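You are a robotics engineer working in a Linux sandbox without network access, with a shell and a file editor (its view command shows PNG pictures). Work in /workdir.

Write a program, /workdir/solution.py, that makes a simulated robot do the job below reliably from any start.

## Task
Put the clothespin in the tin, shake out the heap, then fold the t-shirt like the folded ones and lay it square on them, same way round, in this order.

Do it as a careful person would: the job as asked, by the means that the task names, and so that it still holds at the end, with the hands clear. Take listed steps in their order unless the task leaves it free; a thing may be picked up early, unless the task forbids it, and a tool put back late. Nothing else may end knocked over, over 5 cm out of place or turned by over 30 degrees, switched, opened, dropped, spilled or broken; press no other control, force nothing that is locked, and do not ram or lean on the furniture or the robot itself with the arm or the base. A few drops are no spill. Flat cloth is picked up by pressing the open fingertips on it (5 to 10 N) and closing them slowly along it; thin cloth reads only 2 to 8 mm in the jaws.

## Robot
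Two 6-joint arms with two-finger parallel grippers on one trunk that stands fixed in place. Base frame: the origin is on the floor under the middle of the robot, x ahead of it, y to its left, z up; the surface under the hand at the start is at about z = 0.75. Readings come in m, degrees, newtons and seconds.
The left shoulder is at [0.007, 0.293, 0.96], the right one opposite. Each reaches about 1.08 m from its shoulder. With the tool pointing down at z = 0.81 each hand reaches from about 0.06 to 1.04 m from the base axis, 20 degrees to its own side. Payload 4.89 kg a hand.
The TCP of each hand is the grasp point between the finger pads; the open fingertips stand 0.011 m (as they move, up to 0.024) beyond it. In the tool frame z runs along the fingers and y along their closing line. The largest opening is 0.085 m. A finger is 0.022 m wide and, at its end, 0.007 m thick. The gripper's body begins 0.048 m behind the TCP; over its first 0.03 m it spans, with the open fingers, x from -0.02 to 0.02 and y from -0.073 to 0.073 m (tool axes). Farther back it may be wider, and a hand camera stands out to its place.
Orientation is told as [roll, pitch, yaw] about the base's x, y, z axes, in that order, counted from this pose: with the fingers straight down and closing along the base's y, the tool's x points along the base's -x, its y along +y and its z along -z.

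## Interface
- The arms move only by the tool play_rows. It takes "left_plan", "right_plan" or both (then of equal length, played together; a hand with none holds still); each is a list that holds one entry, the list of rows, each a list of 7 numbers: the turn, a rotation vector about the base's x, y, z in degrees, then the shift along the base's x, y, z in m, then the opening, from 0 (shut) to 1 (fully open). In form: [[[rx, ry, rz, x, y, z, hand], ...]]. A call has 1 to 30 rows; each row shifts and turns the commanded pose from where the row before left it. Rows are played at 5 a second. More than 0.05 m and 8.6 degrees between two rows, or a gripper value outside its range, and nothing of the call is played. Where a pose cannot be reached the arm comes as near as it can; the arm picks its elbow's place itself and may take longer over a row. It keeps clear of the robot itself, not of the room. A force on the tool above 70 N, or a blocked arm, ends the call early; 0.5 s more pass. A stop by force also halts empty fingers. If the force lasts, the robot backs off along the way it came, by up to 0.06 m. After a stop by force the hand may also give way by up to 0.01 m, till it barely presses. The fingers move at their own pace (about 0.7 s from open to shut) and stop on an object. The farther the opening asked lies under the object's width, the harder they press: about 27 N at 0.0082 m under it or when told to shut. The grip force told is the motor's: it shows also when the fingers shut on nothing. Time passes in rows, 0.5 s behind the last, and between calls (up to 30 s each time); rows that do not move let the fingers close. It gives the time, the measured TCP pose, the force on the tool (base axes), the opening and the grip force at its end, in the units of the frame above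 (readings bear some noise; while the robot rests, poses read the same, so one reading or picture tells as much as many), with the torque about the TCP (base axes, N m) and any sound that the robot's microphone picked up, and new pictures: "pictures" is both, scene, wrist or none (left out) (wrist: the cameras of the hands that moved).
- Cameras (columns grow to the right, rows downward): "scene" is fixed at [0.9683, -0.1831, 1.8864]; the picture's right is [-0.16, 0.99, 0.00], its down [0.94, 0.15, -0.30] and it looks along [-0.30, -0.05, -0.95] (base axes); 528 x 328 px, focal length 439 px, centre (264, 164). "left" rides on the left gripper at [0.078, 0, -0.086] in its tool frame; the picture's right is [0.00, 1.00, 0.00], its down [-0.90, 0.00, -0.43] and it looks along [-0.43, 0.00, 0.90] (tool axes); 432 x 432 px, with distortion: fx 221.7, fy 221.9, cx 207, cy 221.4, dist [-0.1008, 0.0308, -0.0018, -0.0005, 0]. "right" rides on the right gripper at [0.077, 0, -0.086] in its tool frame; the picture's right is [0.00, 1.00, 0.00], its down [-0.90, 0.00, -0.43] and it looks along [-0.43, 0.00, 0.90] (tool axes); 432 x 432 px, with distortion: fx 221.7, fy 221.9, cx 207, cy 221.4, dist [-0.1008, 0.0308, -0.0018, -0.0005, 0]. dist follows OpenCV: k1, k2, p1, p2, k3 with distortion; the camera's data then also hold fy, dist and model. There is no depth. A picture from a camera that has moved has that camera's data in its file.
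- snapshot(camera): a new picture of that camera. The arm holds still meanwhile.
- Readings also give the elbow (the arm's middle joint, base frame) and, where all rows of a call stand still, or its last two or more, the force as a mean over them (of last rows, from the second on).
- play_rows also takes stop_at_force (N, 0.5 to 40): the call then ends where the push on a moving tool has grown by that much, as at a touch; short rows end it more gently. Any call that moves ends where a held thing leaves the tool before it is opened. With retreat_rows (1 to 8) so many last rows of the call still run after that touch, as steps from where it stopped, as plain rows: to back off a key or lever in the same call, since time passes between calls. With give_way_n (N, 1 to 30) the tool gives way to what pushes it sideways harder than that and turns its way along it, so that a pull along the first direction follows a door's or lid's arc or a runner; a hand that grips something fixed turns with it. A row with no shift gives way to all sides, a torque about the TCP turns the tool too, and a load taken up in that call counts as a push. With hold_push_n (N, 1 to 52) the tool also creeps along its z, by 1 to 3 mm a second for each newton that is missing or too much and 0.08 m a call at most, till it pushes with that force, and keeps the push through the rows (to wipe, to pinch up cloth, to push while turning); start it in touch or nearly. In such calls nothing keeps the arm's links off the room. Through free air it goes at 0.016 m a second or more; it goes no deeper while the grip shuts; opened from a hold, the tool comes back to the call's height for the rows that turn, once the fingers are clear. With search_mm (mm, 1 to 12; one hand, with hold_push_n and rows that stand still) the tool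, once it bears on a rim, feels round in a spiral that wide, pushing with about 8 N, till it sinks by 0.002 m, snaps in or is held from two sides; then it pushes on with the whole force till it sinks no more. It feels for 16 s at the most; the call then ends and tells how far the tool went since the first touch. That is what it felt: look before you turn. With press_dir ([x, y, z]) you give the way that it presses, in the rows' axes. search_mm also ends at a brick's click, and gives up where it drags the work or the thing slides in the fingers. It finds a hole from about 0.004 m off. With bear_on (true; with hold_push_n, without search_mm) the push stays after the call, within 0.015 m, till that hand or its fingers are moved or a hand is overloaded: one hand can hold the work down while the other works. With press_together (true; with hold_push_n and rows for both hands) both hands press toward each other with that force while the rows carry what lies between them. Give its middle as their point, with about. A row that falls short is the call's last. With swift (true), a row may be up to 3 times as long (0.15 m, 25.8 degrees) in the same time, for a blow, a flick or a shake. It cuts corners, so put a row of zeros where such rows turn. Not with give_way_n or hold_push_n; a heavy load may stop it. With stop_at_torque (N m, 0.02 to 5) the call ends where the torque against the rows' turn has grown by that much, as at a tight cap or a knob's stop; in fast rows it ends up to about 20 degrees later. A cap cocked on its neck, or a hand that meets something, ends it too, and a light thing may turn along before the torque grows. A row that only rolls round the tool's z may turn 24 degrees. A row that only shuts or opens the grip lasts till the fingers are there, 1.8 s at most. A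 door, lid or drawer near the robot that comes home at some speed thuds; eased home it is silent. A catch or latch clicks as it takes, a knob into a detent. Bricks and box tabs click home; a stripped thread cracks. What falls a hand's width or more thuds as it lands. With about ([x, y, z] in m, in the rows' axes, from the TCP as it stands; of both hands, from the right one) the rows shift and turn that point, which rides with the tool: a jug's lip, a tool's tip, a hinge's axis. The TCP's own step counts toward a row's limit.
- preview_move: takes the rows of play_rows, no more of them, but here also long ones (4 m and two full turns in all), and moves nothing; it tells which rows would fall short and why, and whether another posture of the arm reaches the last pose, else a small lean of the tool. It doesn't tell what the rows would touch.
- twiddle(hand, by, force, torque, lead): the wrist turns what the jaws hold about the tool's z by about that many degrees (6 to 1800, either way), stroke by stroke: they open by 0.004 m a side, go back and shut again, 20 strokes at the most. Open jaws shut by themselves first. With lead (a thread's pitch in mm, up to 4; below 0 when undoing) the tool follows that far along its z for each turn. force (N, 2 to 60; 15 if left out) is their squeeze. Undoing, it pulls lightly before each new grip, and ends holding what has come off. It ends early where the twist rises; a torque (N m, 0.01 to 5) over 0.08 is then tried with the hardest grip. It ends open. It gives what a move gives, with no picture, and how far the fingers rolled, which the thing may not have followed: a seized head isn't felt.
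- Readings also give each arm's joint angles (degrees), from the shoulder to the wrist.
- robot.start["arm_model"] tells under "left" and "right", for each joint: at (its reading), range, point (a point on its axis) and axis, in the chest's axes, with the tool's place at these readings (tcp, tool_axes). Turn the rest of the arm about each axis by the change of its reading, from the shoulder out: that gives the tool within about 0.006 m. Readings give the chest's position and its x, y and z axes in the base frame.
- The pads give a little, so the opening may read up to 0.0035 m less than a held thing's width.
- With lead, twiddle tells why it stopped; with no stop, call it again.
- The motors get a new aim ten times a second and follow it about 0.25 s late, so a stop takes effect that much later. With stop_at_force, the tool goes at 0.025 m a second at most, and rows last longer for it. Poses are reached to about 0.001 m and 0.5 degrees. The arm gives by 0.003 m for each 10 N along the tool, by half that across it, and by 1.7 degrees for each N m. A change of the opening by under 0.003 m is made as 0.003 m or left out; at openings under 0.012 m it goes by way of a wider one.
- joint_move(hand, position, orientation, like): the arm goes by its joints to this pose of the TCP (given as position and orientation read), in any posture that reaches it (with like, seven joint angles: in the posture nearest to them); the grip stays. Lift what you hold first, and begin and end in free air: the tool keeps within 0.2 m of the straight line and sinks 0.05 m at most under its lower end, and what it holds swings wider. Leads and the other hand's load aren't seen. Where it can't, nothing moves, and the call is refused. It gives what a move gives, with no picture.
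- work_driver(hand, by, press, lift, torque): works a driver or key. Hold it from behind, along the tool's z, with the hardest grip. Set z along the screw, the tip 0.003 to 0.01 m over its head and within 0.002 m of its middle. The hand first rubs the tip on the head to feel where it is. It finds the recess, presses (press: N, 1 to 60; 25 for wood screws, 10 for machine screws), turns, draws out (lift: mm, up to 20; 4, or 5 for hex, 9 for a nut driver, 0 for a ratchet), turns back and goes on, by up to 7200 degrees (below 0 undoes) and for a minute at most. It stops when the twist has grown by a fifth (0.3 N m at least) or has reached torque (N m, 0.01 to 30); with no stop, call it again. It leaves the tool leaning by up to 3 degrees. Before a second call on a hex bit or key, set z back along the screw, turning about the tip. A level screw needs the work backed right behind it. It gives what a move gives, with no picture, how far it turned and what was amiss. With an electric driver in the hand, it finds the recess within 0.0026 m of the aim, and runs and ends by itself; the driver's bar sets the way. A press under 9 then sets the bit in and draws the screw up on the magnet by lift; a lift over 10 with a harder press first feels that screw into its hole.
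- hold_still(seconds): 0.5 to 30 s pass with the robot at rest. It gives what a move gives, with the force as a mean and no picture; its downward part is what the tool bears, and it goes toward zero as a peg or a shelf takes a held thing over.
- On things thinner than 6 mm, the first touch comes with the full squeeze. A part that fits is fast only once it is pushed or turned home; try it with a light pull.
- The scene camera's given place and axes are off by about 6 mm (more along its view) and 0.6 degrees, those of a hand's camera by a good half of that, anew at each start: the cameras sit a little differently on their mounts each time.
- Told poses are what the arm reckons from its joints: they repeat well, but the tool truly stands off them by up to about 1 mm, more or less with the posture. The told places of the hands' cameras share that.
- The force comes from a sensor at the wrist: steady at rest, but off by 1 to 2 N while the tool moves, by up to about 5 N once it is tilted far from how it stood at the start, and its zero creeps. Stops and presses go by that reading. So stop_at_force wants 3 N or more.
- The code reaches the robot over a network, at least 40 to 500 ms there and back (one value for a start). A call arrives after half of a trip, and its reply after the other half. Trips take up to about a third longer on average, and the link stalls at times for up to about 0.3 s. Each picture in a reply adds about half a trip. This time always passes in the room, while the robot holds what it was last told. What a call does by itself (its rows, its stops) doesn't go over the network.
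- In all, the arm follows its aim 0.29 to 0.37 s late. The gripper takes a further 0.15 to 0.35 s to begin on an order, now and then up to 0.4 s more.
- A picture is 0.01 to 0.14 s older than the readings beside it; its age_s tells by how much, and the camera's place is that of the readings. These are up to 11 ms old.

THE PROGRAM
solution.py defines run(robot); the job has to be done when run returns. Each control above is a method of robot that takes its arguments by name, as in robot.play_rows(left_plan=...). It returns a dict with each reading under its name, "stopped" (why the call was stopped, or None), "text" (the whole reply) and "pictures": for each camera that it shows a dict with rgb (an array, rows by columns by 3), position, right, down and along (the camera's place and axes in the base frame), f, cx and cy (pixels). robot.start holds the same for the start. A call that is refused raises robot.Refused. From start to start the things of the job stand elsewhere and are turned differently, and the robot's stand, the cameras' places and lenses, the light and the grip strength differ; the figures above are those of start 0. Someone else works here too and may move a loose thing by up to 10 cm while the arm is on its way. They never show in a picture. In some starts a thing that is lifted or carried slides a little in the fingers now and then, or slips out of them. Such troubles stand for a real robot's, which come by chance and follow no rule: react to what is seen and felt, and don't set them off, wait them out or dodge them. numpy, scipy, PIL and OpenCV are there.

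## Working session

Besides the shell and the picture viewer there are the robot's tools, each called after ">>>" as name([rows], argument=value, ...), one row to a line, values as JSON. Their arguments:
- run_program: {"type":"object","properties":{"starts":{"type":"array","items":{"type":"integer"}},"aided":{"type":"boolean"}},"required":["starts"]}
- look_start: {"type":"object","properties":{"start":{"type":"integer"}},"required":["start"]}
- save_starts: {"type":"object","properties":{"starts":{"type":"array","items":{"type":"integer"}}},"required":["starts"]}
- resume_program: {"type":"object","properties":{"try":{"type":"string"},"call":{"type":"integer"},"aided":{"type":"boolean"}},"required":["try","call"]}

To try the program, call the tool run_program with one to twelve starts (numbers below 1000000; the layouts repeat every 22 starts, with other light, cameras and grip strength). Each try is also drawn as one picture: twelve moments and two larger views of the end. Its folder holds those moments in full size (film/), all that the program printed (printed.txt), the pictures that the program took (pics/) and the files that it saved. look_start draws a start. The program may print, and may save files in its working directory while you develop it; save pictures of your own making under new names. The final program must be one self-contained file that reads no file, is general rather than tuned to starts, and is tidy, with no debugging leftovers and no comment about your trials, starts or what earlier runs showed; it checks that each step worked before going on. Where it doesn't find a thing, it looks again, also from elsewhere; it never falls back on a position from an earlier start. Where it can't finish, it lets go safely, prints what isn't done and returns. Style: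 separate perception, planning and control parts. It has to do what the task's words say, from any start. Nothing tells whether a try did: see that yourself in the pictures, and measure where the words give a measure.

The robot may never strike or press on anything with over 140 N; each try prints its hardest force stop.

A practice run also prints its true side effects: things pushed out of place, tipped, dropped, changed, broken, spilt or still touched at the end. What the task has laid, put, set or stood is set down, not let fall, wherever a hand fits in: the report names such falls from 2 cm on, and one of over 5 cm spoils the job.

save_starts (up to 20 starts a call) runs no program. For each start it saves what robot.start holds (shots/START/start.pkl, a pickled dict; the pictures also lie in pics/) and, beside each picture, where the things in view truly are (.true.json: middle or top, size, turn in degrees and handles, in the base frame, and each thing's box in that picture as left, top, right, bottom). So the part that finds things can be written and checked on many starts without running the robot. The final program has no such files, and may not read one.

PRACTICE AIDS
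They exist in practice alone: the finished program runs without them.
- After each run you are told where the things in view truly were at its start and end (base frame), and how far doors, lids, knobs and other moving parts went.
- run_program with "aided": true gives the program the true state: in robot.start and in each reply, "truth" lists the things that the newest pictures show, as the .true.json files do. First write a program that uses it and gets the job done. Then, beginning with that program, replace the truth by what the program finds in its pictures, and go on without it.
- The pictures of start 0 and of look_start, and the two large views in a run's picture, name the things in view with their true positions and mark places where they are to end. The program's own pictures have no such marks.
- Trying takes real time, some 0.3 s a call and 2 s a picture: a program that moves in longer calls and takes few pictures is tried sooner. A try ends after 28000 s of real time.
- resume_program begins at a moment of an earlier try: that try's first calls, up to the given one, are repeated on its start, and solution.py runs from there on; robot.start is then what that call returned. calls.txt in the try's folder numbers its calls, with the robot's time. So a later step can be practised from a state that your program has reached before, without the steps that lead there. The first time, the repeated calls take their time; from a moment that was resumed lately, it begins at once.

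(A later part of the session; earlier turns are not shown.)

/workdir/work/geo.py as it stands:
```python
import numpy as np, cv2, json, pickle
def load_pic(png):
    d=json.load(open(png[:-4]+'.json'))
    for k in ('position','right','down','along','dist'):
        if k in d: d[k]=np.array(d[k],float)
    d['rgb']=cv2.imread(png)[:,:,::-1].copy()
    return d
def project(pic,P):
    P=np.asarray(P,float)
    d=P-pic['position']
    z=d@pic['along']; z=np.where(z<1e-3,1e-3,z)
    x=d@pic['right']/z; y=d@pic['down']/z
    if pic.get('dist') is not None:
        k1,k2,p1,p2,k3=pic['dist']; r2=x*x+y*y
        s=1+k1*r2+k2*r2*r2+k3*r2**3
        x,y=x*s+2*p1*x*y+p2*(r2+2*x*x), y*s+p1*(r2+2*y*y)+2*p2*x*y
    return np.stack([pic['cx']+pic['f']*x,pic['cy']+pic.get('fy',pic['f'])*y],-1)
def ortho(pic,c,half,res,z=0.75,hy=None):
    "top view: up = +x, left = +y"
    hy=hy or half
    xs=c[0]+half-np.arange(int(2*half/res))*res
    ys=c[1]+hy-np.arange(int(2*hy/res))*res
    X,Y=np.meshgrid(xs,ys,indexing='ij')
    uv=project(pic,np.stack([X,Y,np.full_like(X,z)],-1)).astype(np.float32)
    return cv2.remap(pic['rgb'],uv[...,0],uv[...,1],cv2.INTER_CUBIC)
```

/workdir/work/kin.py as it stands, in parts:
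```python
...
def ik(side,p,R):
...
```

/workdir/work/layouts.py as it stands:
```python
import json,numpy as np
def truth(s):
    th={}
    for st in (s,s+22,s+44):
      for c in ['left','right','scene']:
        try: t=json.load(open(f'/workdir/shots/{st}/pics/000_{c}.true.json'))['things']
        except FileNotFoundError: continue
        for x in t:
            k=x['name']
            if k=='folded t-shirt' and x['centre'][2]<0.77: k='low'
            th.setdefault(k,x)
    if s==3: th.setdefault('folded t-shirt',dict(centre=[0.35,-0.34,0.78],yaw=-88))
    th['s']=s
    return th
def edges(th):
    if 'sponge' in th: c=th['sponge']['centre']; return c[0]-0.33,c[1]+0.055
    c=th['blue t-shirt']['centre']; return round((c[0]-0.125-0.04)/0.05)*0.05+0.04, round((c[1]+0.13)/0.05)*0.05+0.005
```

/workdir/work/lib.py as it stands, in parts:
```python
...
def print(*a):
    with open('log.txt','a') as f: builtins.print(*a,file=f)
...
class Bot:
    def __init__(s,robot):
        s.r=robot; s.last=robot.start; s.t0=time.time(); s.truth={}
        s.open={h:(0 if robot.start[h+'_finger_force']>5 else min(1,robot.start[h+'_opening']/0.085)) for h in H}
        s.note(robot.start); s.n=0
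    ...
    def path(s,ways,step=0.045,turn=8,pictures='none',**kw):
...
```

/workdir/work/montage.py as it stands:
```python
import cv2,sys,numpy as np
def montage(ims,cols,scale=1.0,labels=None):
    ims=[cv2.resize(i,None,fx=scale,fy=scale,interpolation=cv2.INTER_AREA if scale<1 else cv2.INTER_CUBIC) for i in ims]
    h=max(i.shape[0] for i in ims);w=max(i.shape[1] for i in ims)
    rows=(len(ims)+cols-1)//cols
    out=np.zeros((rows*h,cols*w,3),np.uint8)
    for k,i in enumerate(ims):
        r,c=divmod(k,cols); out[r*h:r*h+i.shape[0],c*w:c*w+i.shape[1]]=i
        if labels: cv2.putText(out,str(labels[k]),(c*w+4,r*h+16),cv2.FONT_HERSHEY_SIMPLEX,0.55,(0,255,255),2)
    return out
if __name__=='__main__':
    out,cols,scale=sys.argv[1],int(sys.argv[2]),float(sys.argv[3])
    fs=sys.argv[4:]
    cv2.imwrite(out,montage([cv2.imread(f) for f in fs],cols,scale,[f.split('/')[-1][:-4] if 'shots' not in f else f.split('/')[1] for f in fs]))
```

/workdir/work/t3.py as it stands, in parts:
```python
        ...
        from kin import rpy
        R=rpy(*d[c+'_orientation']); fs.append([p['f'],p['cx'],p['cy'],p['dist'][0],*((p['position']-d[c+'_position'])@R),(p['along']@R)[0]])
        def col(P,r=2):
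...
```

```bash
cd /workdir; cat > work/t4.py <<'E'
import sys; sys.path.insert(0,'/workdir/work')
from kin import *
import pickle,re,collections
for s in (3,4,2):
    out=pickle.load(open(f'runs/012_start{s}/probe.pkl','rb'))
    c=collections.Counter()
    for tg,t in out:
        m=re.findall(r'row \d: ([^;]*);',t); c[m[-1] if m else t[:40]]+=1
    print(s,c)
    print([t for _,t in out if 'every' not in t][:2])
out=pickle.load(open(f'runs/012_start3/probe.pkl','rb'))
rows=[]
for tg,t in out:
    p,R=tg['left']; q,d,W4=ik('left',p,R); m=re.findall(r'row \d: ([^;]*);',t)
    rows.append((d,'ok' if 'every' in t else m[-1][:28],np.round(q),np.round(p,2)))
for lo in np.arange(0.1,0.42,0.02):
    print('%.2f'%lo,dict(collections.Counter(r[1] for r in rows if lo<=r[0]<lo+0.02)))
for r in sorted([r for r in rows if r[0]>0.2 and r[1]!='ok'],key=lambda r:-r[0])[:25]: print('%.3f'%r[0],*r[1:])
E
python3 work/t4.py
```

```text
3 Counter({'every row is in reach': 569, "the arm would meet the robot's body": 121, 'joint 6 at its end (1 is at the shoulder)': 6, "the arm can't take that pose from this posture": 4})
['left hand would fall short: row 2 (row 2: joint 6 at its end (1 is at the shoulder); short by 0.036 m and 8.0 degrees; another posture of the arm reaches the last pose)', "left hand would fall short: row 2 (row 2: the arm would meet the robot's body; short by 0.101 m and 14.0 degrees; no clear posture reaches the last pose from here; it does with the tool turned by [7.0, 12.0, 6.0] degrees about the base axes)"]
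4 Counter({'every row is in reach': 328, 'the arm would meet the other arm': 122, "the arm would meet the robot's body": 4})
['right hand would fall short: row 2 (row 2: the arm would meet the other arm; short by 0.102 m and 6.0 degrees; another posture of the arm reaches the last pose)', 'left hand would fall short: row 2 (row 2: the arm would meet the other arm; short by 0.083 m and 0.0 degrees; another posture of the arm reaches the last pose)\nright hand would fall short: row 2 (row 2: the arm would meet the other arm; short by 0.242 m and 6.0 degrees; no clear posture reaches the last pose from here; it does with the tool turned by [14.0, 5.0, 2.0] degrees about the base axes)']
2 Counter({'every row is in reach': 562, 'the arm would meet the other arm': 88, "the arm would meet the robot's body": 5})
['left hand would fall short: row 2 (row 2: the arm would meet the other arm; short by 0.02 m and 2.0 degrees; another posture of the arm reaches the last pose)\nright hand would fall short: row 2 (row 2: the arm would meet the other arm; short by 0.012 m and 0.0 degrees; another posture of the arm reaches the last pose)', 'left hand would fall short: row 2 (row 2: the arm would meet the other arm; short by 0.03 m and 4.0 degrees; another posture of the arm reaches the last pose)\nright hand would fall short: row 2 (row 2: the arm would meet the other arm; short by 0.008 m and 0.0 degrees; another posture of the arm reaches the last pose)']
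0.10 {'the arm would meet the robot': 21}
0.12 {'the arm would meet the robot': 22}
0.14 {'ok': 5, 'the arm would meet the robot': 16}
0.16 {'ok': 14, 'the arm would meet the robot': 4}
0.18 {'ok': 16}
0.20 {'ok': 25, 'the arm would meet the robot': 2}
0.22 {'ok': 28, 'the arm would meet the robot': 6, 'joint 6 at its end (1 is at ': 1}
0.24 {'ok': 25, 'the arm would meet the robot': 6, 'joint 6 at its end (1 is at ': 1}
0.26 {'ok': 25}
0.28 {'ok': 27, 'the arm would meet the robot': 3}
0.30 {'ok': 30}
0.32 {'ok': 30}
0.34 {'ok': 31, 'joint 6 at its end (1 is at ': 1}
0.36 {'ok': 21}
0.38 {'ok': 31, 'the arm would meet the robot': 4, "the arm can't take that pose": 1}
0.40 {'ok': 31, 'the arm would meet the robot': 3, "the arm can't take that pose": 1}
0.528 the arm can't take that pose [-109.  -57.  100.   15.   87. -104.] [0.23 0.36 1.22]
0.526 joint 6 at its end (1 is at  [-101.  -38.  100.   32.   88.  145.] [0.19 0.5  1.22]
0.518 joint 6 at its end (1 is at  [-81. -43. 101.  47.  86. 168.] [0.23 0.49 1.22]
0.498 the arm would meet the robot [-106.  -61.  105.   49.   78.  171.] [0.2  0.48 1.22]
0.492 joint 6 at its end (1 is at  [-88. -35. 106.  55.  54. 171.] [0.34 0.58 1.22]
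0.448 the arm would meet the robot [-67. -65. 114.  69.  71. -45.] [0.24 0.43 1.22]
0.433 the arm can't take that pose [-43. -66. 116.  77.  77.  -1.] [0.24 0.39 1.22]
0.412 the arm would meet the robot [-125.  -69.  120.   32.   87.  -90.] [0.22 0.44 1.1 ]
0.411 the arm would meet the robot [-46. -67. 120.  87.  88.   2.] [0.22 0.46 1.22]
0.410 the arm can't take that pose [ -62.  -68.  120.   83.   68. -104.] [0.28 0.43 1.22]
0.404 the arm would meet the robot [-172.  -68.  121.   18.   93.  102.] [0.21 0.51 1.1 ]
0.396 the arm would meet the robot [-137.  -71.  122.   33.   68.  161.] [0.2  0.47 1.1 ]
0.385 the arm would meet the robot [-87. -64. 124.  60.  88. -83.] [0.2  0.47 1.1 ]
0.383 the arm would meet the robot [ -78.  -71.  124.   57.   84. -145.] [0.22 0.42 1.1 ]
0.380 the arm would meet the robot [-71. -61. 125.  65.  90. -85.] [0.22 0.45 1.1 ]
0.380 the arm can't take that pose [-41. -73. 125.  56.  76. -71.] [0.18 0.31 1.1 ]
0.344 joint 6 at its end (1 is at  [-78.  19. 130. 138.  72. 173.] [0.34 0.76 0.78]
0.300 the arm would meet the robot [-38. -26. 137.  72.  85.  65.] [0.24 0.36 0.95]
0.284 the arm would meet the robot [ -12.  -32.  140.   76.   76. -134.] [0.21 0.25 0.95]
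0.281 the arm would meet the robot [ 22.  11. 140. 114.  89. -92.] [0.2  0.21 0.78]
0.259 the arm would meet the robot [-118.  -84.  143.   28.  100. -125.] [0.19 0.35 0.95]
0.258 the arm would meet the robot [-101.  -49.  143.   65.   83.  -33.] [0.21 0.49 0.95]
0.257 joint 6 at its end (1 is at  [-90. -50. 144.  80.  92. 151.] [0.19 0.53 0.95]
0.252 the arm would meet the robot [ -46.  -52.  144.   70.   76. -165.] [0.24 0.33 0.95]
0.251 the arm would meet the robot [ -41.  -60.  144.   61.   83. -147.] [0.18 0.31 0.95]
```

```bash
cd /workdir; cat > work/t5.py <<'E'
import sys; sys.path.insert(0,'/workdir/work')
from kin import *
import pickle,re,collections
def balls(side,p,R):
    s=1 if side=='left' else -1
    q,d,W4=ik(side,p,R); az=np.radians(-s*q[0]); e=np.array([np.cos(az),np.sin(az),0]); n=-s*np.array([-e[1],e[0],0])
    B=np.array([0.06,0.42*s,0.96]); E=B+0.425*(e*np.sin(np.radians(q[1]))+[0,0,np.cos(np.radians(q[1]))])
    W=p-0.2423*R[:,2]
    L=lambda a,b,r,k:[(*(a+(b-a)*t),r) for t in np.linspace(0,1,k)]
    out=L(B-[0,0,.12],B,0.07,3)+L(B,B+0.138*n,0.065,3)+L(B+0.138*n,E+0.138*n,0.06,8)+L(E,W4-0.134*n,0.05,8)+L(W4-0.134*n,W4,0.05,3)+L(W4,W,0.05,3)+L(W,p-0.07*R[:,2],0.045,5)
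    out+=[(*(p+R@[0.075,0,-0.095]),0.03)]+L(p+R@[0,-0.04,-0.04],p+R@[0,0.04,-0.04],0.025,2)+[(*p,0.03)]
    return np.array(out)
def gap(a,b): return (np.linalg.norm(a[:,None,:3]-b[None,:,:3],axis=2)-a[:,None,3]-b[None,:,3]).min()
if __name__=='__main__':
  for s in (4,2):
    out=pickle.load(open(f'runs/012_start{s}/probe.pkl','rb'))
    rows=[(gap(balls('left',*tg['left']),balls('right',*tg['right'])),'other arm' in t,tg) for tg,t in out]
    for lo in np.arange(-0.1,0.1,0.01):
        print('%.2f'%lo,dict(collections.Counter(r[1] for r in rows if lo<=r[0]<lo+0.01)))
    print([(round(r[0],2),np.round(r[2]['right'][0],2).tolist()) for r in rows if r[1] and r[0]>0.04])
  out=pickle.load(open(f'runs/012_start3/probe.pkl','rb'))
  for tg,t in out:
    p,R=tg['left']; q,d,W4=ik('left',p,R); r=np.hypot(p[0]-0.06,p[1]-0.42)
    if 'body' in t and d>0.18 and r>0.2: print('%.2f %.2f'%(d,r),np.round(p,2),np.round(R[:,2],2),np.round(q))
E
python3 work/t5.py
```

```text
-0.10 {True: 5}
-0.09 {True: 15}
-0.08 {True: 13}
-0.07 {True: 19}
-0.06 {True: 11}
-0.05 {True: 10}
-0.04 {True: 15}
-0.03 {True: 11}
-0.02 {True: 9}
-0.01 {True: 7, False: 4}
-0.00 {True: 4, False: 2}
0.01 {False: 4}
0.02 {False: 12}
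0.03 {False: 12}
0.04 {False: 14}
0.05 {False: 10}
0.06 {False: 7}
0.07 {False: 12}
0.08 {False: 12}
0.09 {False: 15}
[]
-0.10 {}
-0.09 {True: 4}
-0.08 {True: 13}
-0.07 {True: 7, False: 3}
-0.06 {True: 3}
-0.05 {True: 13}
-0.04 {True: 12, False: 5}
-0.03 {False: 9, True: 16}
-0.02 {False: 11, True: 8}
-0.01 {False: 22, True: 6}
-0.00 {False: 35, True: 4}
0.01 {False: 29, True: 2}
0.02 {False: 42}
0.03 {False: 32}
0.04 {False: 32}
0.05 {False: 40}
0.06 {False: 31}
0.07 {False: 42}
0.08 {False: 26}
0.09 {False: 24}
[]
0.25 0.20 [0.24 0.33 0.95] [-0.08 -0.44 -0.9 ] [ -46.  -52.  144.   70.   76. -165.]
0.23 0.28 [0.19 0.18 0.95] [-0.22 -0.56 -0.8 ] [ -9. -48. 148.  79.  59. -63.]
0.28 0.22 [0.21 0.25 0.95] [-0.45 -0.34 -0.82] [ -12.  -32.  140.   76.   76. -134.]
0.21 0.23 [0.29 0.47 0.95] [ 0.25 -0.   -0.97] [ -66.  -64.  150.   92.   77. -125.]
0.28 0.25 [0.2  0.21 0.78] [-0.56  0.21 -0.8 ] [ 22.  11. 140. 114.  89. -92.]
0.24 0.25 [0.31 0.46 0.95] [ 0.51 -0.05 -0.86] [-108.  -87.  147.   47.   62. -158.]
```

```bash
cd /workdir; python3 - <<'E'
import cv2,numpy as np,sys
sys.path.insert(0,'work')
from montage import montage
ims=[cv2.imread(f'shots/{s}/pics/000_{h}.png').astype(float) for s in range(60) for h in ('left','right')]
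st=np.stack(ims); g=st.mean(-1)
dark=(g<0.45*np.median(g[:,:200],axis=(1,2))[:,None,None]).mean(0)
a=np.median(st,0).astype(np.uint8); b=cv2.cvtColor((dark*255).astype(np.uint8),cv2.COLOR_GRAY2BGR)
for im in (a,b):
    for k in range(0,432,50):
        cv2.line(im,(k,0),(k,431),(0,255,255),1); cv2.line(im,(0,k),(431,k),(0,255,255),1)
cv2.imwrite('work/o.png',montage([a,b,cv2.imread('runs/009_start8/pics/083_right.png'),cv2.imread('runs/005_start8/pics/003_right.png')],2,1.15))
E
```

```text
(no output)
```

View /workdir/work/o.png

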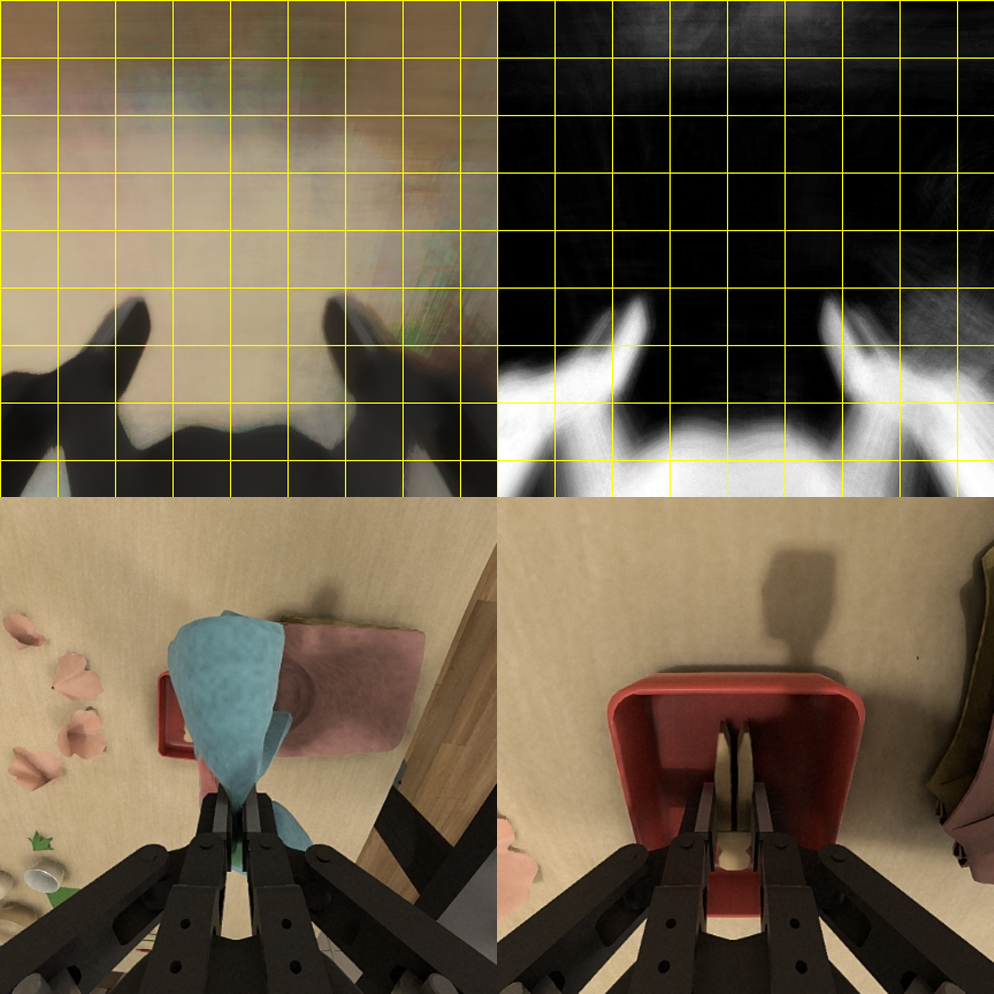

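```bash
cd /workdir; python3 - <<'E'
import cv2,numpy as np,sys
sys.path.insert(0,'work')
from geo import *; from montage import montage; from layouts import *
ims=[];lab=[]
for f,s in [('shots/12/pics/000_left.png',12),('shots/8/pics/000_left.png',8),('shots/2/pics/000_left.png',2),('shots/19/pics/000_left.png',19),('runs/005_start8/pics/007_left.png',8),('runs/005_start8/pics/007_right.png',8)]:
    p=load_pic(f); t=truth(s)['blue t-shirt']; c=np.array(t['centre'][:2]); half=0.17; res=0.001
    im=ortho(p,c,half,res,0.752)[:,:,::-1].copy()
    for k,q in enumerate(t['own_corners']+[t['neck']]):
        cv2.circle(im,(int((c[1]+half-q[1])/res),int((c[0]+half-q[0])/res)),3,[(0,0,255),(0,0,255),(0,255,255),(0,255,0),(255,0,255)][k],1)
    q=p['position']; cv2.drawMarker(im,(int((c[1]+half-q[1])/res),int((c[0]+half-q[0])/res)),(255,255,255))
    ims.append(im); lab.append(s)
cv2.imwrite('work/o.png',montage(ims,3,1,lab))
E
```

```text
(no output)
```

View /workdir/work/o.png

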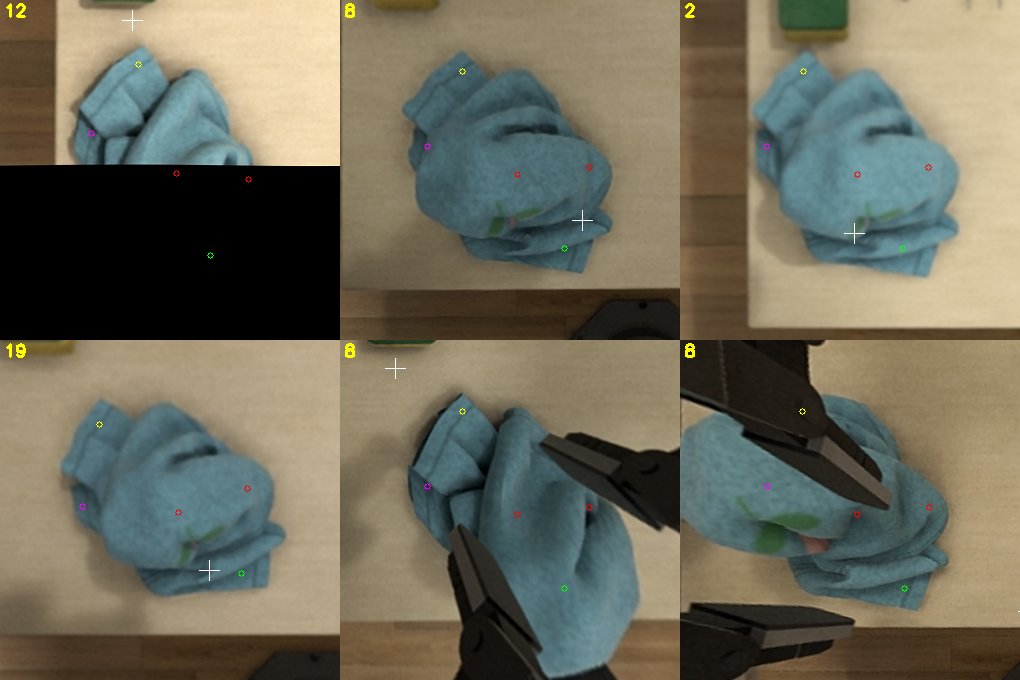

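```bash
cd /workdir; cat > work/t6.py <<'E'
import sys; sys.path.insert(0,'/workdir/work')
from geo import *; from montage import montage
BL=np.array([(0,310),(50,300),(105,245),(135,245),(140,290),(115,350),(125,360),(285,360),(297,350),(272,290),(275,245),(305,245),(365,300),(432,315),(432,432),(0,432)])
def tones(rgb):
    l=np.log(cv2.GaussianBlur(rgb.astype(np.float32),(0,0),0.8)+4)
    return np.dstack([l.mean(2),l[...,0]-l[...,1],l[...,2]-l[...,1]])
def table(t,ok):
    p=t[ok]; p=p[(abs(p[:,1]-0.1)<0.16)&(abs(p[:,2]+0.19)<0.19)]
    p=p[p[:,0]>np.percentile(p[:,0],90)-0.25]
    return np.median(p,0)
ok=cv2.fillPoly(np.ones((432,432),np.uint8),[BL],0)>0
T=[];ims=[]
for s in range(60):
    for h in('left','right'):
        p=load_pic(f'shots/{s}/pics/000_{h}.png'); t=tones(p['rgb']); tb=table(t,ok); T.append((*tb,s,h=='left',(p['rgb'][ok].max(1)>=254).mean(),cv2.Laplacian(cv2.GaussianBlur(t[...,0],(0,0),0.7),cv2.CV_32F)[200:].__abs__().max()))
T=np.array(T); print(np.round(np.percentile(T[:,[0,1,2,5,6]],[0,5,50,95,100],axis=0),3))
sel=[np.argmin(T[:,0]),np.argmax(T[:,5]),np.argsort(T[:,5])[-3],np.argmin(T[:,1]),np.argmax(T[:,1]),np.argmin(T[:,2]),np.argmin(T[:,6]),np.argsort(T[:,6])[1]]
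lab=[]
for k in sel:
    s,h=int(T[k,3]),'left' if T[k,4] else 'right'; p=load_pic(f'shots/{s}/pics/000_{h}.png'); t=tones(p['rgb'])-T[k,:3]
    ims.append(p['rgb'][:330,:,::-1]); lab.append(f'{s}{h[0]}')
    v=np.dstack([128+t[...,2]*500,128+t[...,0]*100,128+t[...,1]*500]).clip(0,255).astype(np.uint8); ims.append(v[:330]); lab.append('')
cv2.imwrite('work/o.png',montage(ims,4,0.7,lab))
E
python3 work/t6.py
```

```text
[[ 4.846e+00 -1.300e-02 -2.990e-01  0.000e+00  4.840e-01]
 [ 4.971e+00  3.400e-02 -2.580e-01  0.000e+00  5.460e-01]
 [ 5.166e+00  8.900e-02 -1.970e-01  0.000e+00  7.050e-01]
 [ 5.365e+00  1.290e-01 -1.390e-01  1.000e-03  8.610e-01]
 [ 5.473e+00  1.870e-01 -1.020e-01  1.360e-01  1.152e+00]]
```

View /workdir/work/o.png

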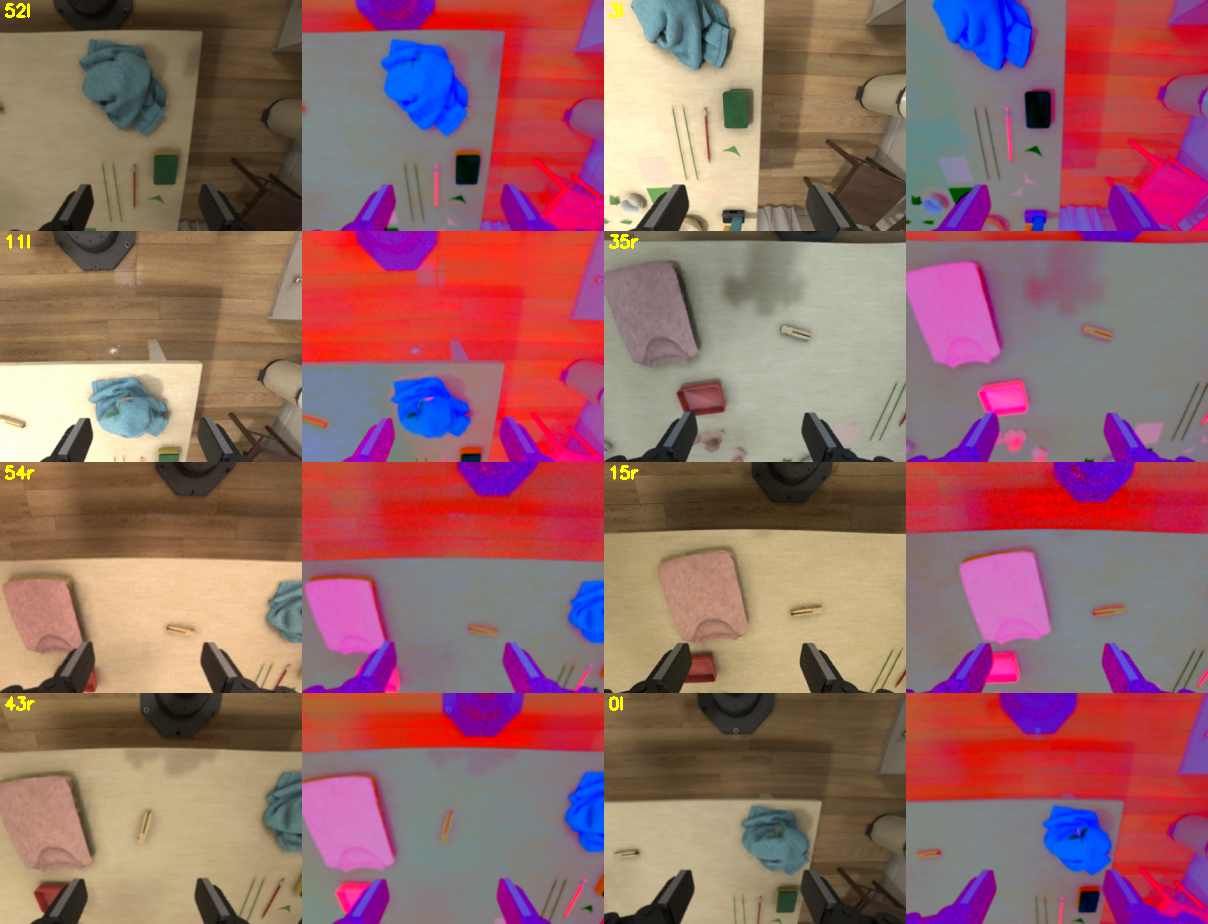

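```bash
cd /workdir; cat > work/sol.py <<'E'
"""Put the clothespin in the tin, shake out the heap, fold the t-shirt and lay it on the pile.

Perception lays the hand cameras' pictures out on the table and measures things there.
Planning turns those measures into routes of the fingertips that both arms can follow.
Control plays the routes and checks the grips. The job, at the end, ties the three together.
Lengths are in metres, angles in degrees, all in the base frame.
"""
import itertools
from collections import namedtuple

import cv2
import numpy as np
from scipy.spatial.transform import Rotation

TABLE = 0.75
OPEN = 0.085
SIDE = {"left": 1, "right": -1}
OTHER = {"left": "right", "right": "left"}


class Trouble(Exception):
    """A step did not work out."""


def wrap(angle, period=360):
    return (angle + period / 2) % period - period / 2


def toward(angle):
    return np.array([np.cos(np.radians(angle)), np.sin(np.radians(angle))])


def heading(vector):
    vector = np.asarray(vector)
    return np.degrees(np.arctan2(vector[..., 1], vector[..., 0]))


def distance(a, b):
    return np.linalg.norm(np.asarray(a) - b, axis=-1)


class Axes(namedtuple("Axes", "origin angle")):
    """A frame on the table: s runs along the angle and v to the left of it."""

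    def at(self, s, v=0.0):
        return self.origin + s * toward(self.angle) + v * toward(self.angle + 90)

    def local(self, points):
        offset = np.asarray(points) - self.origin
        return offset @ toward(self.angle), offset @ toward(self.angle + 90)


Box = namedtuple("Box", "centre angle length width")


# ---------------------------------------------------------------------------------- perception

class View:
    """A hand camera's picture as log brightness, redness and blueness relative to the table."""

    OPEN_FINGERS = [(0, 310), (50, 300), (105, 245), (135, 245), (140, 290), (115, 350),
                    (125, 360), (285, 360), (297, 350), (272, 290), (275, 245), (305, 245),
                    (365, 300), (432, 315), (432, 432), (0, 432)]
    ANY_FINGERS = [(0, 310), (105, 238), (305, 238), (432, 315), (432, 432), (0, 432)]

    def __init__(self, picture, opening):
        self.picture = picture
        logs = np.log(cv2.GaussianBlur(picture["rgb"].astype(np.float32), (0, 0), 0.8) + 4)
        red, green, blue = np.moveaxis(logs, 2, 0)
        tones = np.dstack([logs.mean(2), red - green, blue - green])
        fingers = self.OPEN_FINGERS if opening > OPEN - 0.004 else self.ANY_FINGERS
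        self.clear = cv2.fillPoly(np.ones(red.shape, np.uint8), [np.array(fingers)], 0)
        pale = tones[(self.clear > 0) & (abs(tones[..., 1] - 0.1) < 0.16)
                     & (abs(tones[..., 2] + 0.19) < 0.19)]
        if len(pale) < 100:
            raise Trouble("the camera does not see the table")
        bright = pale[pale[:, 0] > np.percentile(pale[:, 0], 90) - 0.25]
        self.tones = tones - np.median(bright, 0)

    def pixels(self, points):
        camera = self.picture
        offset = points - np.asarray(camera["position"])
        depth = np.maximum(offset @ np.asarray(camera["along"]), 1e-3)
        x = offset @ np.asarray(camera["right"]) / depth
        y = offset @ np.asarray(camera["down"]) / depth
        k1, k2, p1, p2, k3 = camera["dist"]
        r2 = np.minimum(x * x + y * y, 4)
        scale = 1 + r2 * (k1 + r2 * (k2 + r2 * k3))
        x, y = (x * scale + 2 * p1 * x * y + p2 * (r2 + 2 * x * x),
                y * scale + 2 * p2 * x * y + p1 * (r2 + 2 * y * y))
        return ((camera["cx"] + camera["f"] * x).astype(np.float32),
                (camera["cy"] + camera["fy"] * y).astype(np.float32))


class Chart:
    """A view laid out on a level square of the given half size, at a height over the table."""

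    def __init__(self, view, centre, half, height=0.002, step=0.002):
        self.step = step
        ticks = np.arange(-half, half, step)
        self.xy = np.stack(np.meshgrid(centre[0] + ticks, centre[1] + ticks, indexing="ij"), -1)
        level = np.full(self.xy.shape[:2], TABLE + height)
        columns, rows = view.pixels(np.dstack([self.xy, level]))
        self.seen = cv2.remap(view.clear, columns, rows, cv2.INTER_NEAREST) > 0
        tones = cv2.remap(view.tones, columns, rows, cv2.INTER_LINEAR,
                          borderMode=cv2.BORDER_REPLICATE)
        self.light, self.red, self.blue = np.moveaxis(tones, 2, 0)

    def disc(self, size):
        return cv2.getStructuringElement(cv2.MORPH_ELLIPSE, (int(size / self.step) | 1,) * 2)

    def morph(self, mask, operation, size):
        return cv2.morphologyEx(mask.astype(np.uint8), operation, self.disc(size)) > 0

    def against_surroundings(self, tone, size=0.06):
        coarse = np.clip(128 + 100 * tone, 0, 255).astype(np.uint8)
        return tone - (cv2.medianBlur(coarse, int(size / self.step) | 1) - 127.5) / 100

    def table(self):
        return self.seen & (self.light > -0.9) & (np.hypot(self.red, self.blue) < 0.13)

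    def shirt(self):
        return self.seen & (self.blue - self.red > 0.33) & (self.red < -0.15)

    def pile(self):
        return (self.seen & (self.red + self.blue > 0.17) & (self.red > 0.05) & (self.red < 0.42)
                & (self.blue > -0.02) & (self.light > -1.1))

    def tin(self):
        return self.seen & (self.red > 0.33) & (self.red + self.blue > 0.42)

    def blobs(self, mask, least_area):
        """The mask's connected parts with their holes filled, the largest first."""
        contours, _ = cv2.findContours(mask.astype(np.uint8), cv2.RETR_EXTERNAL,
                                       cv2.CHAIN_APPROX_SIMPLE)
        for contour in sorted(contours, key=cv2.contourArea, reverse=True):
            if cv2.contourArea(contour) * self.step ** 2 >= least_area:
                yield cv2.drawContours(np.zeros(mask.shape, np.uint8), [contour], 0, 1, -1) > 0

    def whole(self, blob):
        return self.seen[self.morph(blob, cv2.MORPH_DILATE, 0.012)].all()

    def on_table(self, blob, share):
        ring = (self.morph(blob, cv2.MORPH_DILATE, 0.05) & self.seen
                & ~self.morph(blob, cv2.MORPH_DILATE, 0.02))
        return ring.any() and self.table()[ring].mean() > share

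    def box(self, blob):
        centre, (a, b), angle = cv2.minAreaRect(self.xy[blob].astype(np.float32))
        return Box(np.array(centre), angle if a > b else angle + 90, max(a, b), min(a, b))


def find_peg(view, near, half):
    chart = Chart(view, near, half, 0.01)
    warm = chart.seen & (chart.against_surroundings(chart.red - chart.blue) > 0.085)
    for blob in chart.blobs(chart.morph(warm, cv2.MORPH_CLOSE, 0.008), 0.0005):
        box = chart.box(blob)
        if (0.06 < box.length < 0.11 and 0.011 < box.width < 0.04 and chart.whole(blob)
                and -0.02 < chart.red[blob].mean() < 0.25 and chart.on_table(blob, 0.6)):
            points = chart.xy[blob]
            axis = np.linalg.eigh(np.cov(points.T))[1][:, 1]
            return box._replace(angle=heading(axis))
    return None


def find_tin(view, near, half):
    chart = Chart(view, near, half, 0.03)
    for blob in chart.blobs(chart.morph(chart.tin(), cv2.MORPH_CLOSE, 0.008), 0.006):
        box = chart.box(blob)
        if (0.1 < box.length < 0.17 and 0.07 < box.width < 0.13 and chart.whole(blob)
                and chart.on_table(blob, 0.3)):
            return box
    return None


def shows_peg_in(view, tin):
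    chart = Chart(view, tin.centre, 0.08, 0.018, 0.001)
    s, v = Axes(tin.centre, tin.angle).local(chart.xy)
    inside = chart.seen & (abs(s) < tin.length / 2 - 0.012) & (abs(v) < tin.width / 2 - 0.012)
    wood = inside & (chart.red < 0.3) & (chart.blue < 0.02) & (chart.light > -1.1)
    return wood.sum() * chart.step ** 2 > 0.0004


def find_pile(view, near, half, height=0.035):
    """The top folded shirt; the box's angle points to its collar."""
    chart = Chart(view, near, half, height)
    for blob in chart.blobs(chart.morph(chart.pile(), cv2.MORPH_OPEN, 0.012), 0.022):
        box = chart.box(blob)
        if box.length < 0.3 and chart.whole(blob) and chart.on_table(blob, 0.3):
            box = fit_box(chart.xy[blob], box.angle)
            s, v = Axes(box.centre, box.angle).local(chart.xy)
            seams = np.maximum(-chart.against_surroundings(chart.light, 0.02), 0)
            seams[~blob] = 0.1
            middle = (abs(v) < 0.25 * box.width) & (abs(s) < box.length / 2 - 0.006)
            ahead, behind = (seams[middle & (way * s > 0.2 * box.length)].mean() for way in (1, -1))
            return box._replace(angle=wrap(box.angle + (0 if ahead > behind else 180)))
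    return None


def find_shirt(view, near, half, height=0.002):
    """The points that the shirt covers, or None unless all of it is in view."""
    chart = Chart(view, near, half, height, 0.003)
    for blob in chart.blobs(chart.shirt(), 0.012):
        if chart.whole(blob) and chart.on_table(blob, 0.15):
            return chart.xy[blob]
    return None


def edges_across(s, v, stations):
    """The least and the greatest v of the points at each station of s."""
    cuts = [v[abs(s - station) < 0.005] for station in stations]
    return np.array([(cut.min(), cut.max()) if len(cut) else (np.nan, np.nan) for cut in cuts]).T


def fit_box(points, angle, part=(0.1, 0.9)):
    """The box whose long sides follow the outline over the given part of its length."""
    axes = Axes(points.mean(0), angle)
    for _ in range(2):
        s, v = axes.local(points)
        stations = s.min() + np.ptp(s) * np.linspace(*part, 16)
        low, high = edges_across(s, v, stations)
        middle = (low + high) / 2
        slope = np.nanmedian((middle[8:] - middle[:8]) / (stations[8:] - stations[:8]))
        axes = Axes(axes.at(0, np.nanmedian(middle - slope * stations)),
                    axes.angle + np.degrees(np.arctan(slope)))
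    width = np.nanmedian(high - low)
    s, v = axes.local(points)
    low, high = edges_across(v, s, width * np.linspace(-0.42, 0.42, 15))
    start, end = np.nanpercentile(low, 25), np.nanpercentile(high, 75)
    return Box(axes.at((start + end) / 2), axes.angle, end - start, width)


def outermost(points, angle):
    reach = points @ toward(angle)
    return points[reach > reach.max() - 0.002].mean(0)


def corner_heading(points, corner):
    return heading(corner - points[distance(points, corner) < 0.035].mean(0))


def far_ends(points):
    """The two points of the outline that lie farthest apart."""
    hull = cv2.convexHull(points.astype(np.float32))[:, 0]
    spans = distance(hull[:, None], hull)
    return hull[list(np.unravel_index(spans.argmax(), spans.shape))].astype(float)


def find_hem(points):
    """Axes in the middle of the hem, if one end of the outline is square and as wide as a hem."""
    depth, best = 0.09, (0.88, None)
    for angle in range(0, 360, 2):
        s, v = Axes(np.zeros(2), angle).local(points)
        band = v[s < np.percentile(s, 0.5) + depth]
        width = np.ptp(np.percentile(band, [0.5, 99.5]))
        fill = len(band) * 0.003 ** 2 / (depth * width)
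        if 0.26 < width < 0.36 and fill > best[0]:
            best = (fill, angle)
    if best[1] is None:
        return None
    left, right = (outermost(points[points @ toward(best[1]) < (points @ toward(best[1])).min()
                                    + depth], best[1] + side * 135) for side in (1, -1))
    return Axes((left + right) / 2, best[1]), left, right


def shows_print(view, points):
    chart = Chart(view, points.mean(0), 0.3, step=0.003)
    cloth = next(chart.blobs(chart.shirt(), 0.012))
    inner = chart.morph(cloth, cv2.MORPH_ERODE, 0.02)
    return (inner & (chart.red > 0.1)).sum() * chart.step ** 2 > 0.001


def shows_edge(view, grip):
    """Whether the cloth still lies where the grip expects it: under it, and not beyond."""
    chart = Chart(view, grip.point, 0.09, grip.thickness)
    s, v = Axes(grip.point, grip.heading).local(chart.xy)
    line = chart.seen & (abs(v) < 0.004)
    under = chart.shirt()[line & (abs(s) < 0.008)]
    beyond = chart.shirt()[line & (abs(s - grip.depth - 0.03) < 0.008)]
    return under.sum() >= 0.3 * len(under) and beyond.sum() <= 0.7 * len(beyond)


class Floorplan:
    """How much each spot of the table is in the way of the shirt: 1 on things and off the table."""

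    def __init__(self, view, centre):
        chart = Chart(view, centre, 0.65, 0.0, 0.004)
        thin = chart.against_surroundings(chart.red, 0.03) < -0.045
        cloth = chart.morph(chart.shirt(), cv2.MORPH_DILATE, 0.04)
        free = cloth | (chart.table() & ~chart.morph(thin, cv2.MORPH_OPEN, 0.004))
        self.chart = chart
        room = cv2.distanceTransform(free.astype(np.uint8), cv2.DIST_L2, 5) * chart.step
        self.xy, self.step = chart.xy[::2, ::2], 2 * chart.step
        self.crowding = (np.clip(1 - room / 0.035, 0, 1) ** 2)[::2, ::2]

    def overlap(self, outline, angle):
        """For each spot, the crowded area under the outline (s, v) laid there at this angle."""
        corners = np.array([Axes(np.zeros(2), angle).at(s, v) for s, v in outline]) / self.step
        half = int(abs(corners).max()) + 1
        stamp = cv2.fillPoly(np.zeros((2 * half + 1,) * 2, np.float32),
                             [np.round(corners[:, ::-1] + half).astype(np.int32)], 1)
        return cv2.filter2D(self.crowding, -1, stamp,
                            borderType=cv2.BORDER_REPLICATE) * self.step ** 2


# ------------------------------------------------------------------------------------ planning
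# A pose is an array: the point between the fingertips (x, y, z), the hand's yaw, the lean of
# the fingers as a level vector (two numbers), and the opening.

YAW, LEAN, GAP = 3, slice(4, 6), 6
DOWN = Rotation.from_matrix(np.diag([-1.0, 1.0, -1.0]))
CAMERA = np.array([0.078, 0, -0.086])
CLEAR = 0.15


def pose(xy, height, yaw=0.0, lean=(0, 0), gap=OPEN):
    return np.array([xy[0], xy[1], TABLE + height, yaw, lean[0], lean[1], gap], float)


def moved(start, shift=(0, 0), up=0.0, gap=None):
    result = start + [shift[0], shift[1], up, 0, 0, 0, 0]
    if gap is not None:
        result[..., GAP] = gap
    return result


def tip_lead(gap):
    """How far the fingertips stand beyond the TCP; they swing forward as they shut."""
    link = 0.05715
    return 0.024 - link + np.sqrt(link ** 2 - (gap / 2 - 0.0055) ** 2)


def tool_frames(poses):
    """The TCP positions and the rotations of an array of poses."""
    zero = np.zeros(len(poses))
    tilt = Rotation.from_rotvec(np.c_[poses[:, 5], -poses[:, 4], zero], degrees=True)
    turns = tilt * Rotation.from_rotvec(np.c_[zero, zero, poses[:, YAW]], degrees=True) * DOWN
    return poses[:, :3] - turns.apply([0, 0, 1]) * tip_lead(poses[:, GAP:]), turns


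def arm_base(hand):
    return np.array([0.06, 0.42 * SIDE[hand]])


def unwound(hand, xy, yaw):
    """The same yaw, counted within the turn that the wrist has there."""
    ahead = heading(np.asarray(xy) - arm_base(hand))
    return ahead + wrap(yaw - ahead)


class Postures:
    """How an arm stands at each of an array of poses."""

    UPPER, FORE, OFFSET, WRIST, HAND = 0.425, 0.3922, 0.134, 0.0997, 0.2423

    def __init__(self, hand, poses):
        side, up = SIDE[hand], np.array([0, 0, 1.0])
        tcp, turns = tool_frames(poses)
        x, y, z = np.moveaxis(turns.as_matrix(), 2, 0)
        base = np.append(arm_base(hand), 0.96)
        wrist = tcp - self.HAND * z
        radius = np.maximum(distance(wrist[:, :2], base[:2]), self.OFFSET)
        swing = np.radians(heading(wrist - base)) + side * np.arcsin(self.OFFSET / radius)
        ahead = np.c_[np.cos(swing), np.sin(swing), np.zeros(len(poses))]
        inward = side * np.cross(ahead, up)
        link = side * np.cross(inward, z)
        link /= np.linalg.norm(link, axis=1, keepdims=True)
        knuckle = wrist - self.WRIST * link
        out, rise = ((knuckle - base) * ahead).sum(1), knuckle[:, 2] - base[2]
        stretch = np.hypot(out, rise)
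        cosine = (stretch ** 2 + self.UPPER ** 2 - self.FORE ** 2) / (2 * stretch * self.UPPER)
        shoulder = np.arctan2(out, rise) - np.arccos(np.clip(cosine, -1, 1))
        elbow = base + self.UPPER * (np.sin(shoulder)[:, None] * ahead
                                     + np.cos(shoulder)[:, None] * up)
        self.roll = np.degrees(np.arctan2((np.cross(link, x) * z).sum(1), -(link * x).sum(1)))
        aside, camera = self.OFFSET * inward, tcp + 0.075 * x - 0.095 * z
        base = base + 0 * tcp
        self.limbs = [(base - 0.12 * up, base, 0.07, 3), (base, base + aside, 0.065, 3),
                      (base + aside, elbow + aside, 0.06, 8), (elbow, knuckle - aside, 0.05, 8),
                      (knuckle - aside, knuckle, 0.05, 3), (knuckle, wrist, 0.05, 3),
                      (wrist, tcp - 0.07 * z, 0.045, 5), (camera, camera, 0.03, 1),
                      (tcp - 0.04 * (z + y), tcp - 0.04 * (z - y), 0.025, 2)]
        lowest = np.minimum(knuckle[:, 2] - 0.07, camera[:, 2] - 0.038)
        lowest = np.minimum(lowest, tcp[:, 2] - 0.04 * (z[:, 2] + abs(y[:, 2])) - 0.025)
        self.fits = ((stretch > 0.185) & (stretch < 0.81) & (shoulder > np.radians(-25))
                     & (distance(tcp[:, :2], base[:, :2]) > 0.24) & (abs(self.roll) < 168)
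                     & (lowest > TABLE))

    def balls(self):
        centres = [a + (b - a) * t for a, b, _, n in self.limbs for t in np.linspace(0, 1, n)]
        return np.stack(centres, 1), np.array([r for _, _, r, n in self.limbs for _ in range(n)])


def clearance(left, right):
    """The least room between the arms while they go through these poses together."""
    (a, ra), (b, rb) = Postures("left", left).balls(), Postures("right", right).balls()
    return (distance(a[:, :, None], b[:, None]) - ra[:, None] - rb).min()


def eased(hand, poses):
    """The poses, leant outward or inward as little as brings them in reach; None if none does."""
    poses = np.array(poses, float)
    short = ~Postures(hand, poses).fits
    if short.any():
        outward = poses[short, :2] - arm_base(hand)
        radius = np.linalg.norm(outward, axis=1, keepdims=True)
        utmost = outward / radius * np.where(radius > 0.55, 72, -45)
        shares = np.linspace(0, 1, 37)[:, None, None]
        trials = np.repeat(poses[None, short], len(shares), 0)
        trials[..., LEAN] += shares * (utmost - trials[..., LEAN])
        fits = Postures(hand, trials.reshape(-1, 7)).fits.reshape(len(shares), -1)
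        if not fits.any(0).all():
            return None
        poses[short] = trials[fits.argmax(0), np.arange(short.sum())]
    return poses if (abs(np.diff(Postures(hand, poses).roll)) < 180).all() else None


def straight(start, end, count):
    return start + (end - start) * np.linspace(0, 1, count + 1)[1:, None]


def plan_travel(now, goals):
    """Routes through free air to the goals: up, across and down, if need be one arm at a time."""
    def route(hand, end):
        start = now[hand]
        high = [moved(p, up=max(0, TABLE + CLEAR - p[2]), gap=end[GAP]) for p in (start, end)]
        if distance(start[:2], end[:2]) < 0.04:
            high = [start, end]
        high[0][GAP] = start[GAP]
        return np.vstack([high[0], straight(high[0], high[1], 8), end])

    routes = {hand: eased(hand, route(hand, goals[hand])) if hand in goals
              else np.tile(now[hand], (10, 1)) for hand in SIDE}
    if any(r is None for r in routes.values()):
        return None
    for first in (None, "left", "right"):
        trial = routes if first is None else {
            hand: np.vstack([r, np.tile(r[-1], (10, 1))] if hand == first
                            else [np.tile(now[hand], (10, 1)), r]) for hand, r in routes.items()}
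        if clearance(trial["left"], trial["right"]) > 0.003:
            return {hand: trial[hand] for hand in goals}
    return None


def rest_pose(hand, clear_of=None):
    """A place to wait, out of the way of work at the given spot."""
    y = 0.4 if clear_of is None else max(0.3, SIDE[hand] * clear_of[1] + 0.55)
    return pose((0.52, SIDE[hand] * y), 0.3)


def plan_look(target, height, hands=SIDE):
    """A hand and a pose whose camera looks at the target from as nearly above as it reaches."""
    options = []
    for hand in hands:
        outward = toward(heading(target - arm_base(hand)))
        shifts = np.arange(-0.3, 0.45, 0.02)
        poses = np.array([pose(target - shift * outward, height, 0, outward * np.degrees(
            np.arctan2(shift, height)) - [7, 0]) for shift in shifts])
        poses[:, :3] += tool_frames(poses)[1].apply([0, 0, tip_lead(OPEN)] - CAMERA)
        cost = abs(shifts) + 0.1 * distance(target, arm_base(hand))
        options += [(c, hand, p) for c, p, fits in zip(cost, poses, Postures(hand, poses).fits)
                    if fits]
    if not options:
        raise Trouble("no camera gets a view of the spot")
    return min(options, key=lambda option: option[0])[1:]


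def strain(hand, spots):
    """How awkward the spots are for a hand: too far, too near, or by the other shoulder."""
    own, other = distance(spots, arm_base(hand)), distance(spots, arm_base(OTHER[hand]))
    return (np.maximum(own - 0.9, 0) / 0.1) ** 3 + (np.maximum(0.36 - own, 0) / 0.06) ** 3 + (
        np.maximum(0.3 - other, 0) / 0.06) ** 3


def choose_site(floorplan, half_outline, pairs, ahead):
    """Where to lay the hem: the outline on free table, and each pair of spots easy to reach."""
    outline = half_outline + [(s, -v) for s, v in reversed(half_outline)]
    sites = []
    for turn in range(-30, 31, 5):
        axes = Axes(floorplan.xy, ahead + turn)
        cost = floorplan.overlap(outline, axes.angle) / 0.0005 + (turn / 20) ** 2
        for first, second in pairs:
            cost = cost + np.minimum(*(
                np.max([strain(hand, axes.at(*spot)) for spot in first], 0)
                + np.max([strain(OTHER[hand], axes.at(*spot)) for spot in second], 0)
                for hand in SIDE))
        best = np.unravel_index(cost.argmin(), cost.shape)
        sites.append((cost[best], Axes(floorplan.xy[best], axes.angle)))
    return [site for _, site in sorted(sites, key=lambda site: site[0])]


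# A grip: the inner finger stands at the point, which lies `depth` inside the cloth's edge; the
# outer one starts beyond the edge, in the way of the heading, or turned from it by one of turns.
Grip = namedtuple("Grip", "point heading depth turns thickness", defaults=((0,), 0.0))
# A route: where the fingertips take the pinched cloth. Its yaws are headings of the grip, and
# `keeps` tells for each pose how much of the grip's turn is added to them.
Route = namedtuple("Route", "poses keeps")
Move = namedtuple("Move", "grip hover touch shut carry")

PINCH_LEANS = (0, 10, -10, 20, -20, 28, -28, 35, -35, 42, -42, 48, -48)


def pinch_options(hand, grip, route):
    """The ways in which a hand can pinch at the grip and follow the route, the plainest first."""
    choices = sorted(((turn / 25) ** 2 + (lean / 25) ** 2, turn, lean, flip)
                     for turn in grip.turns for lean in PINCH_LEANS for flip in (90, -90))
    gap = grip.depth + 0.016
    for cost, turn, lean, flip in choices:
        outward = grip.heading + turn
        yaw = unwound(hand, grip.point, outward + flip)
        height = grip.thickness + 0.011 * abs(np.sin(np.radians(lean)))
        shut = pose(grip.point, height, yaw, lean * toward(outward + 90), 0)
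        touch = moved(shut, toward(outward) * gap / 2, gap=gap)
        if not Postures(hand, np.array([touch, shut])).fits.all():
            continue
        carry = route.poses.copy()
        carry[:, YAW] += yaw - outward + turn * route.keeps
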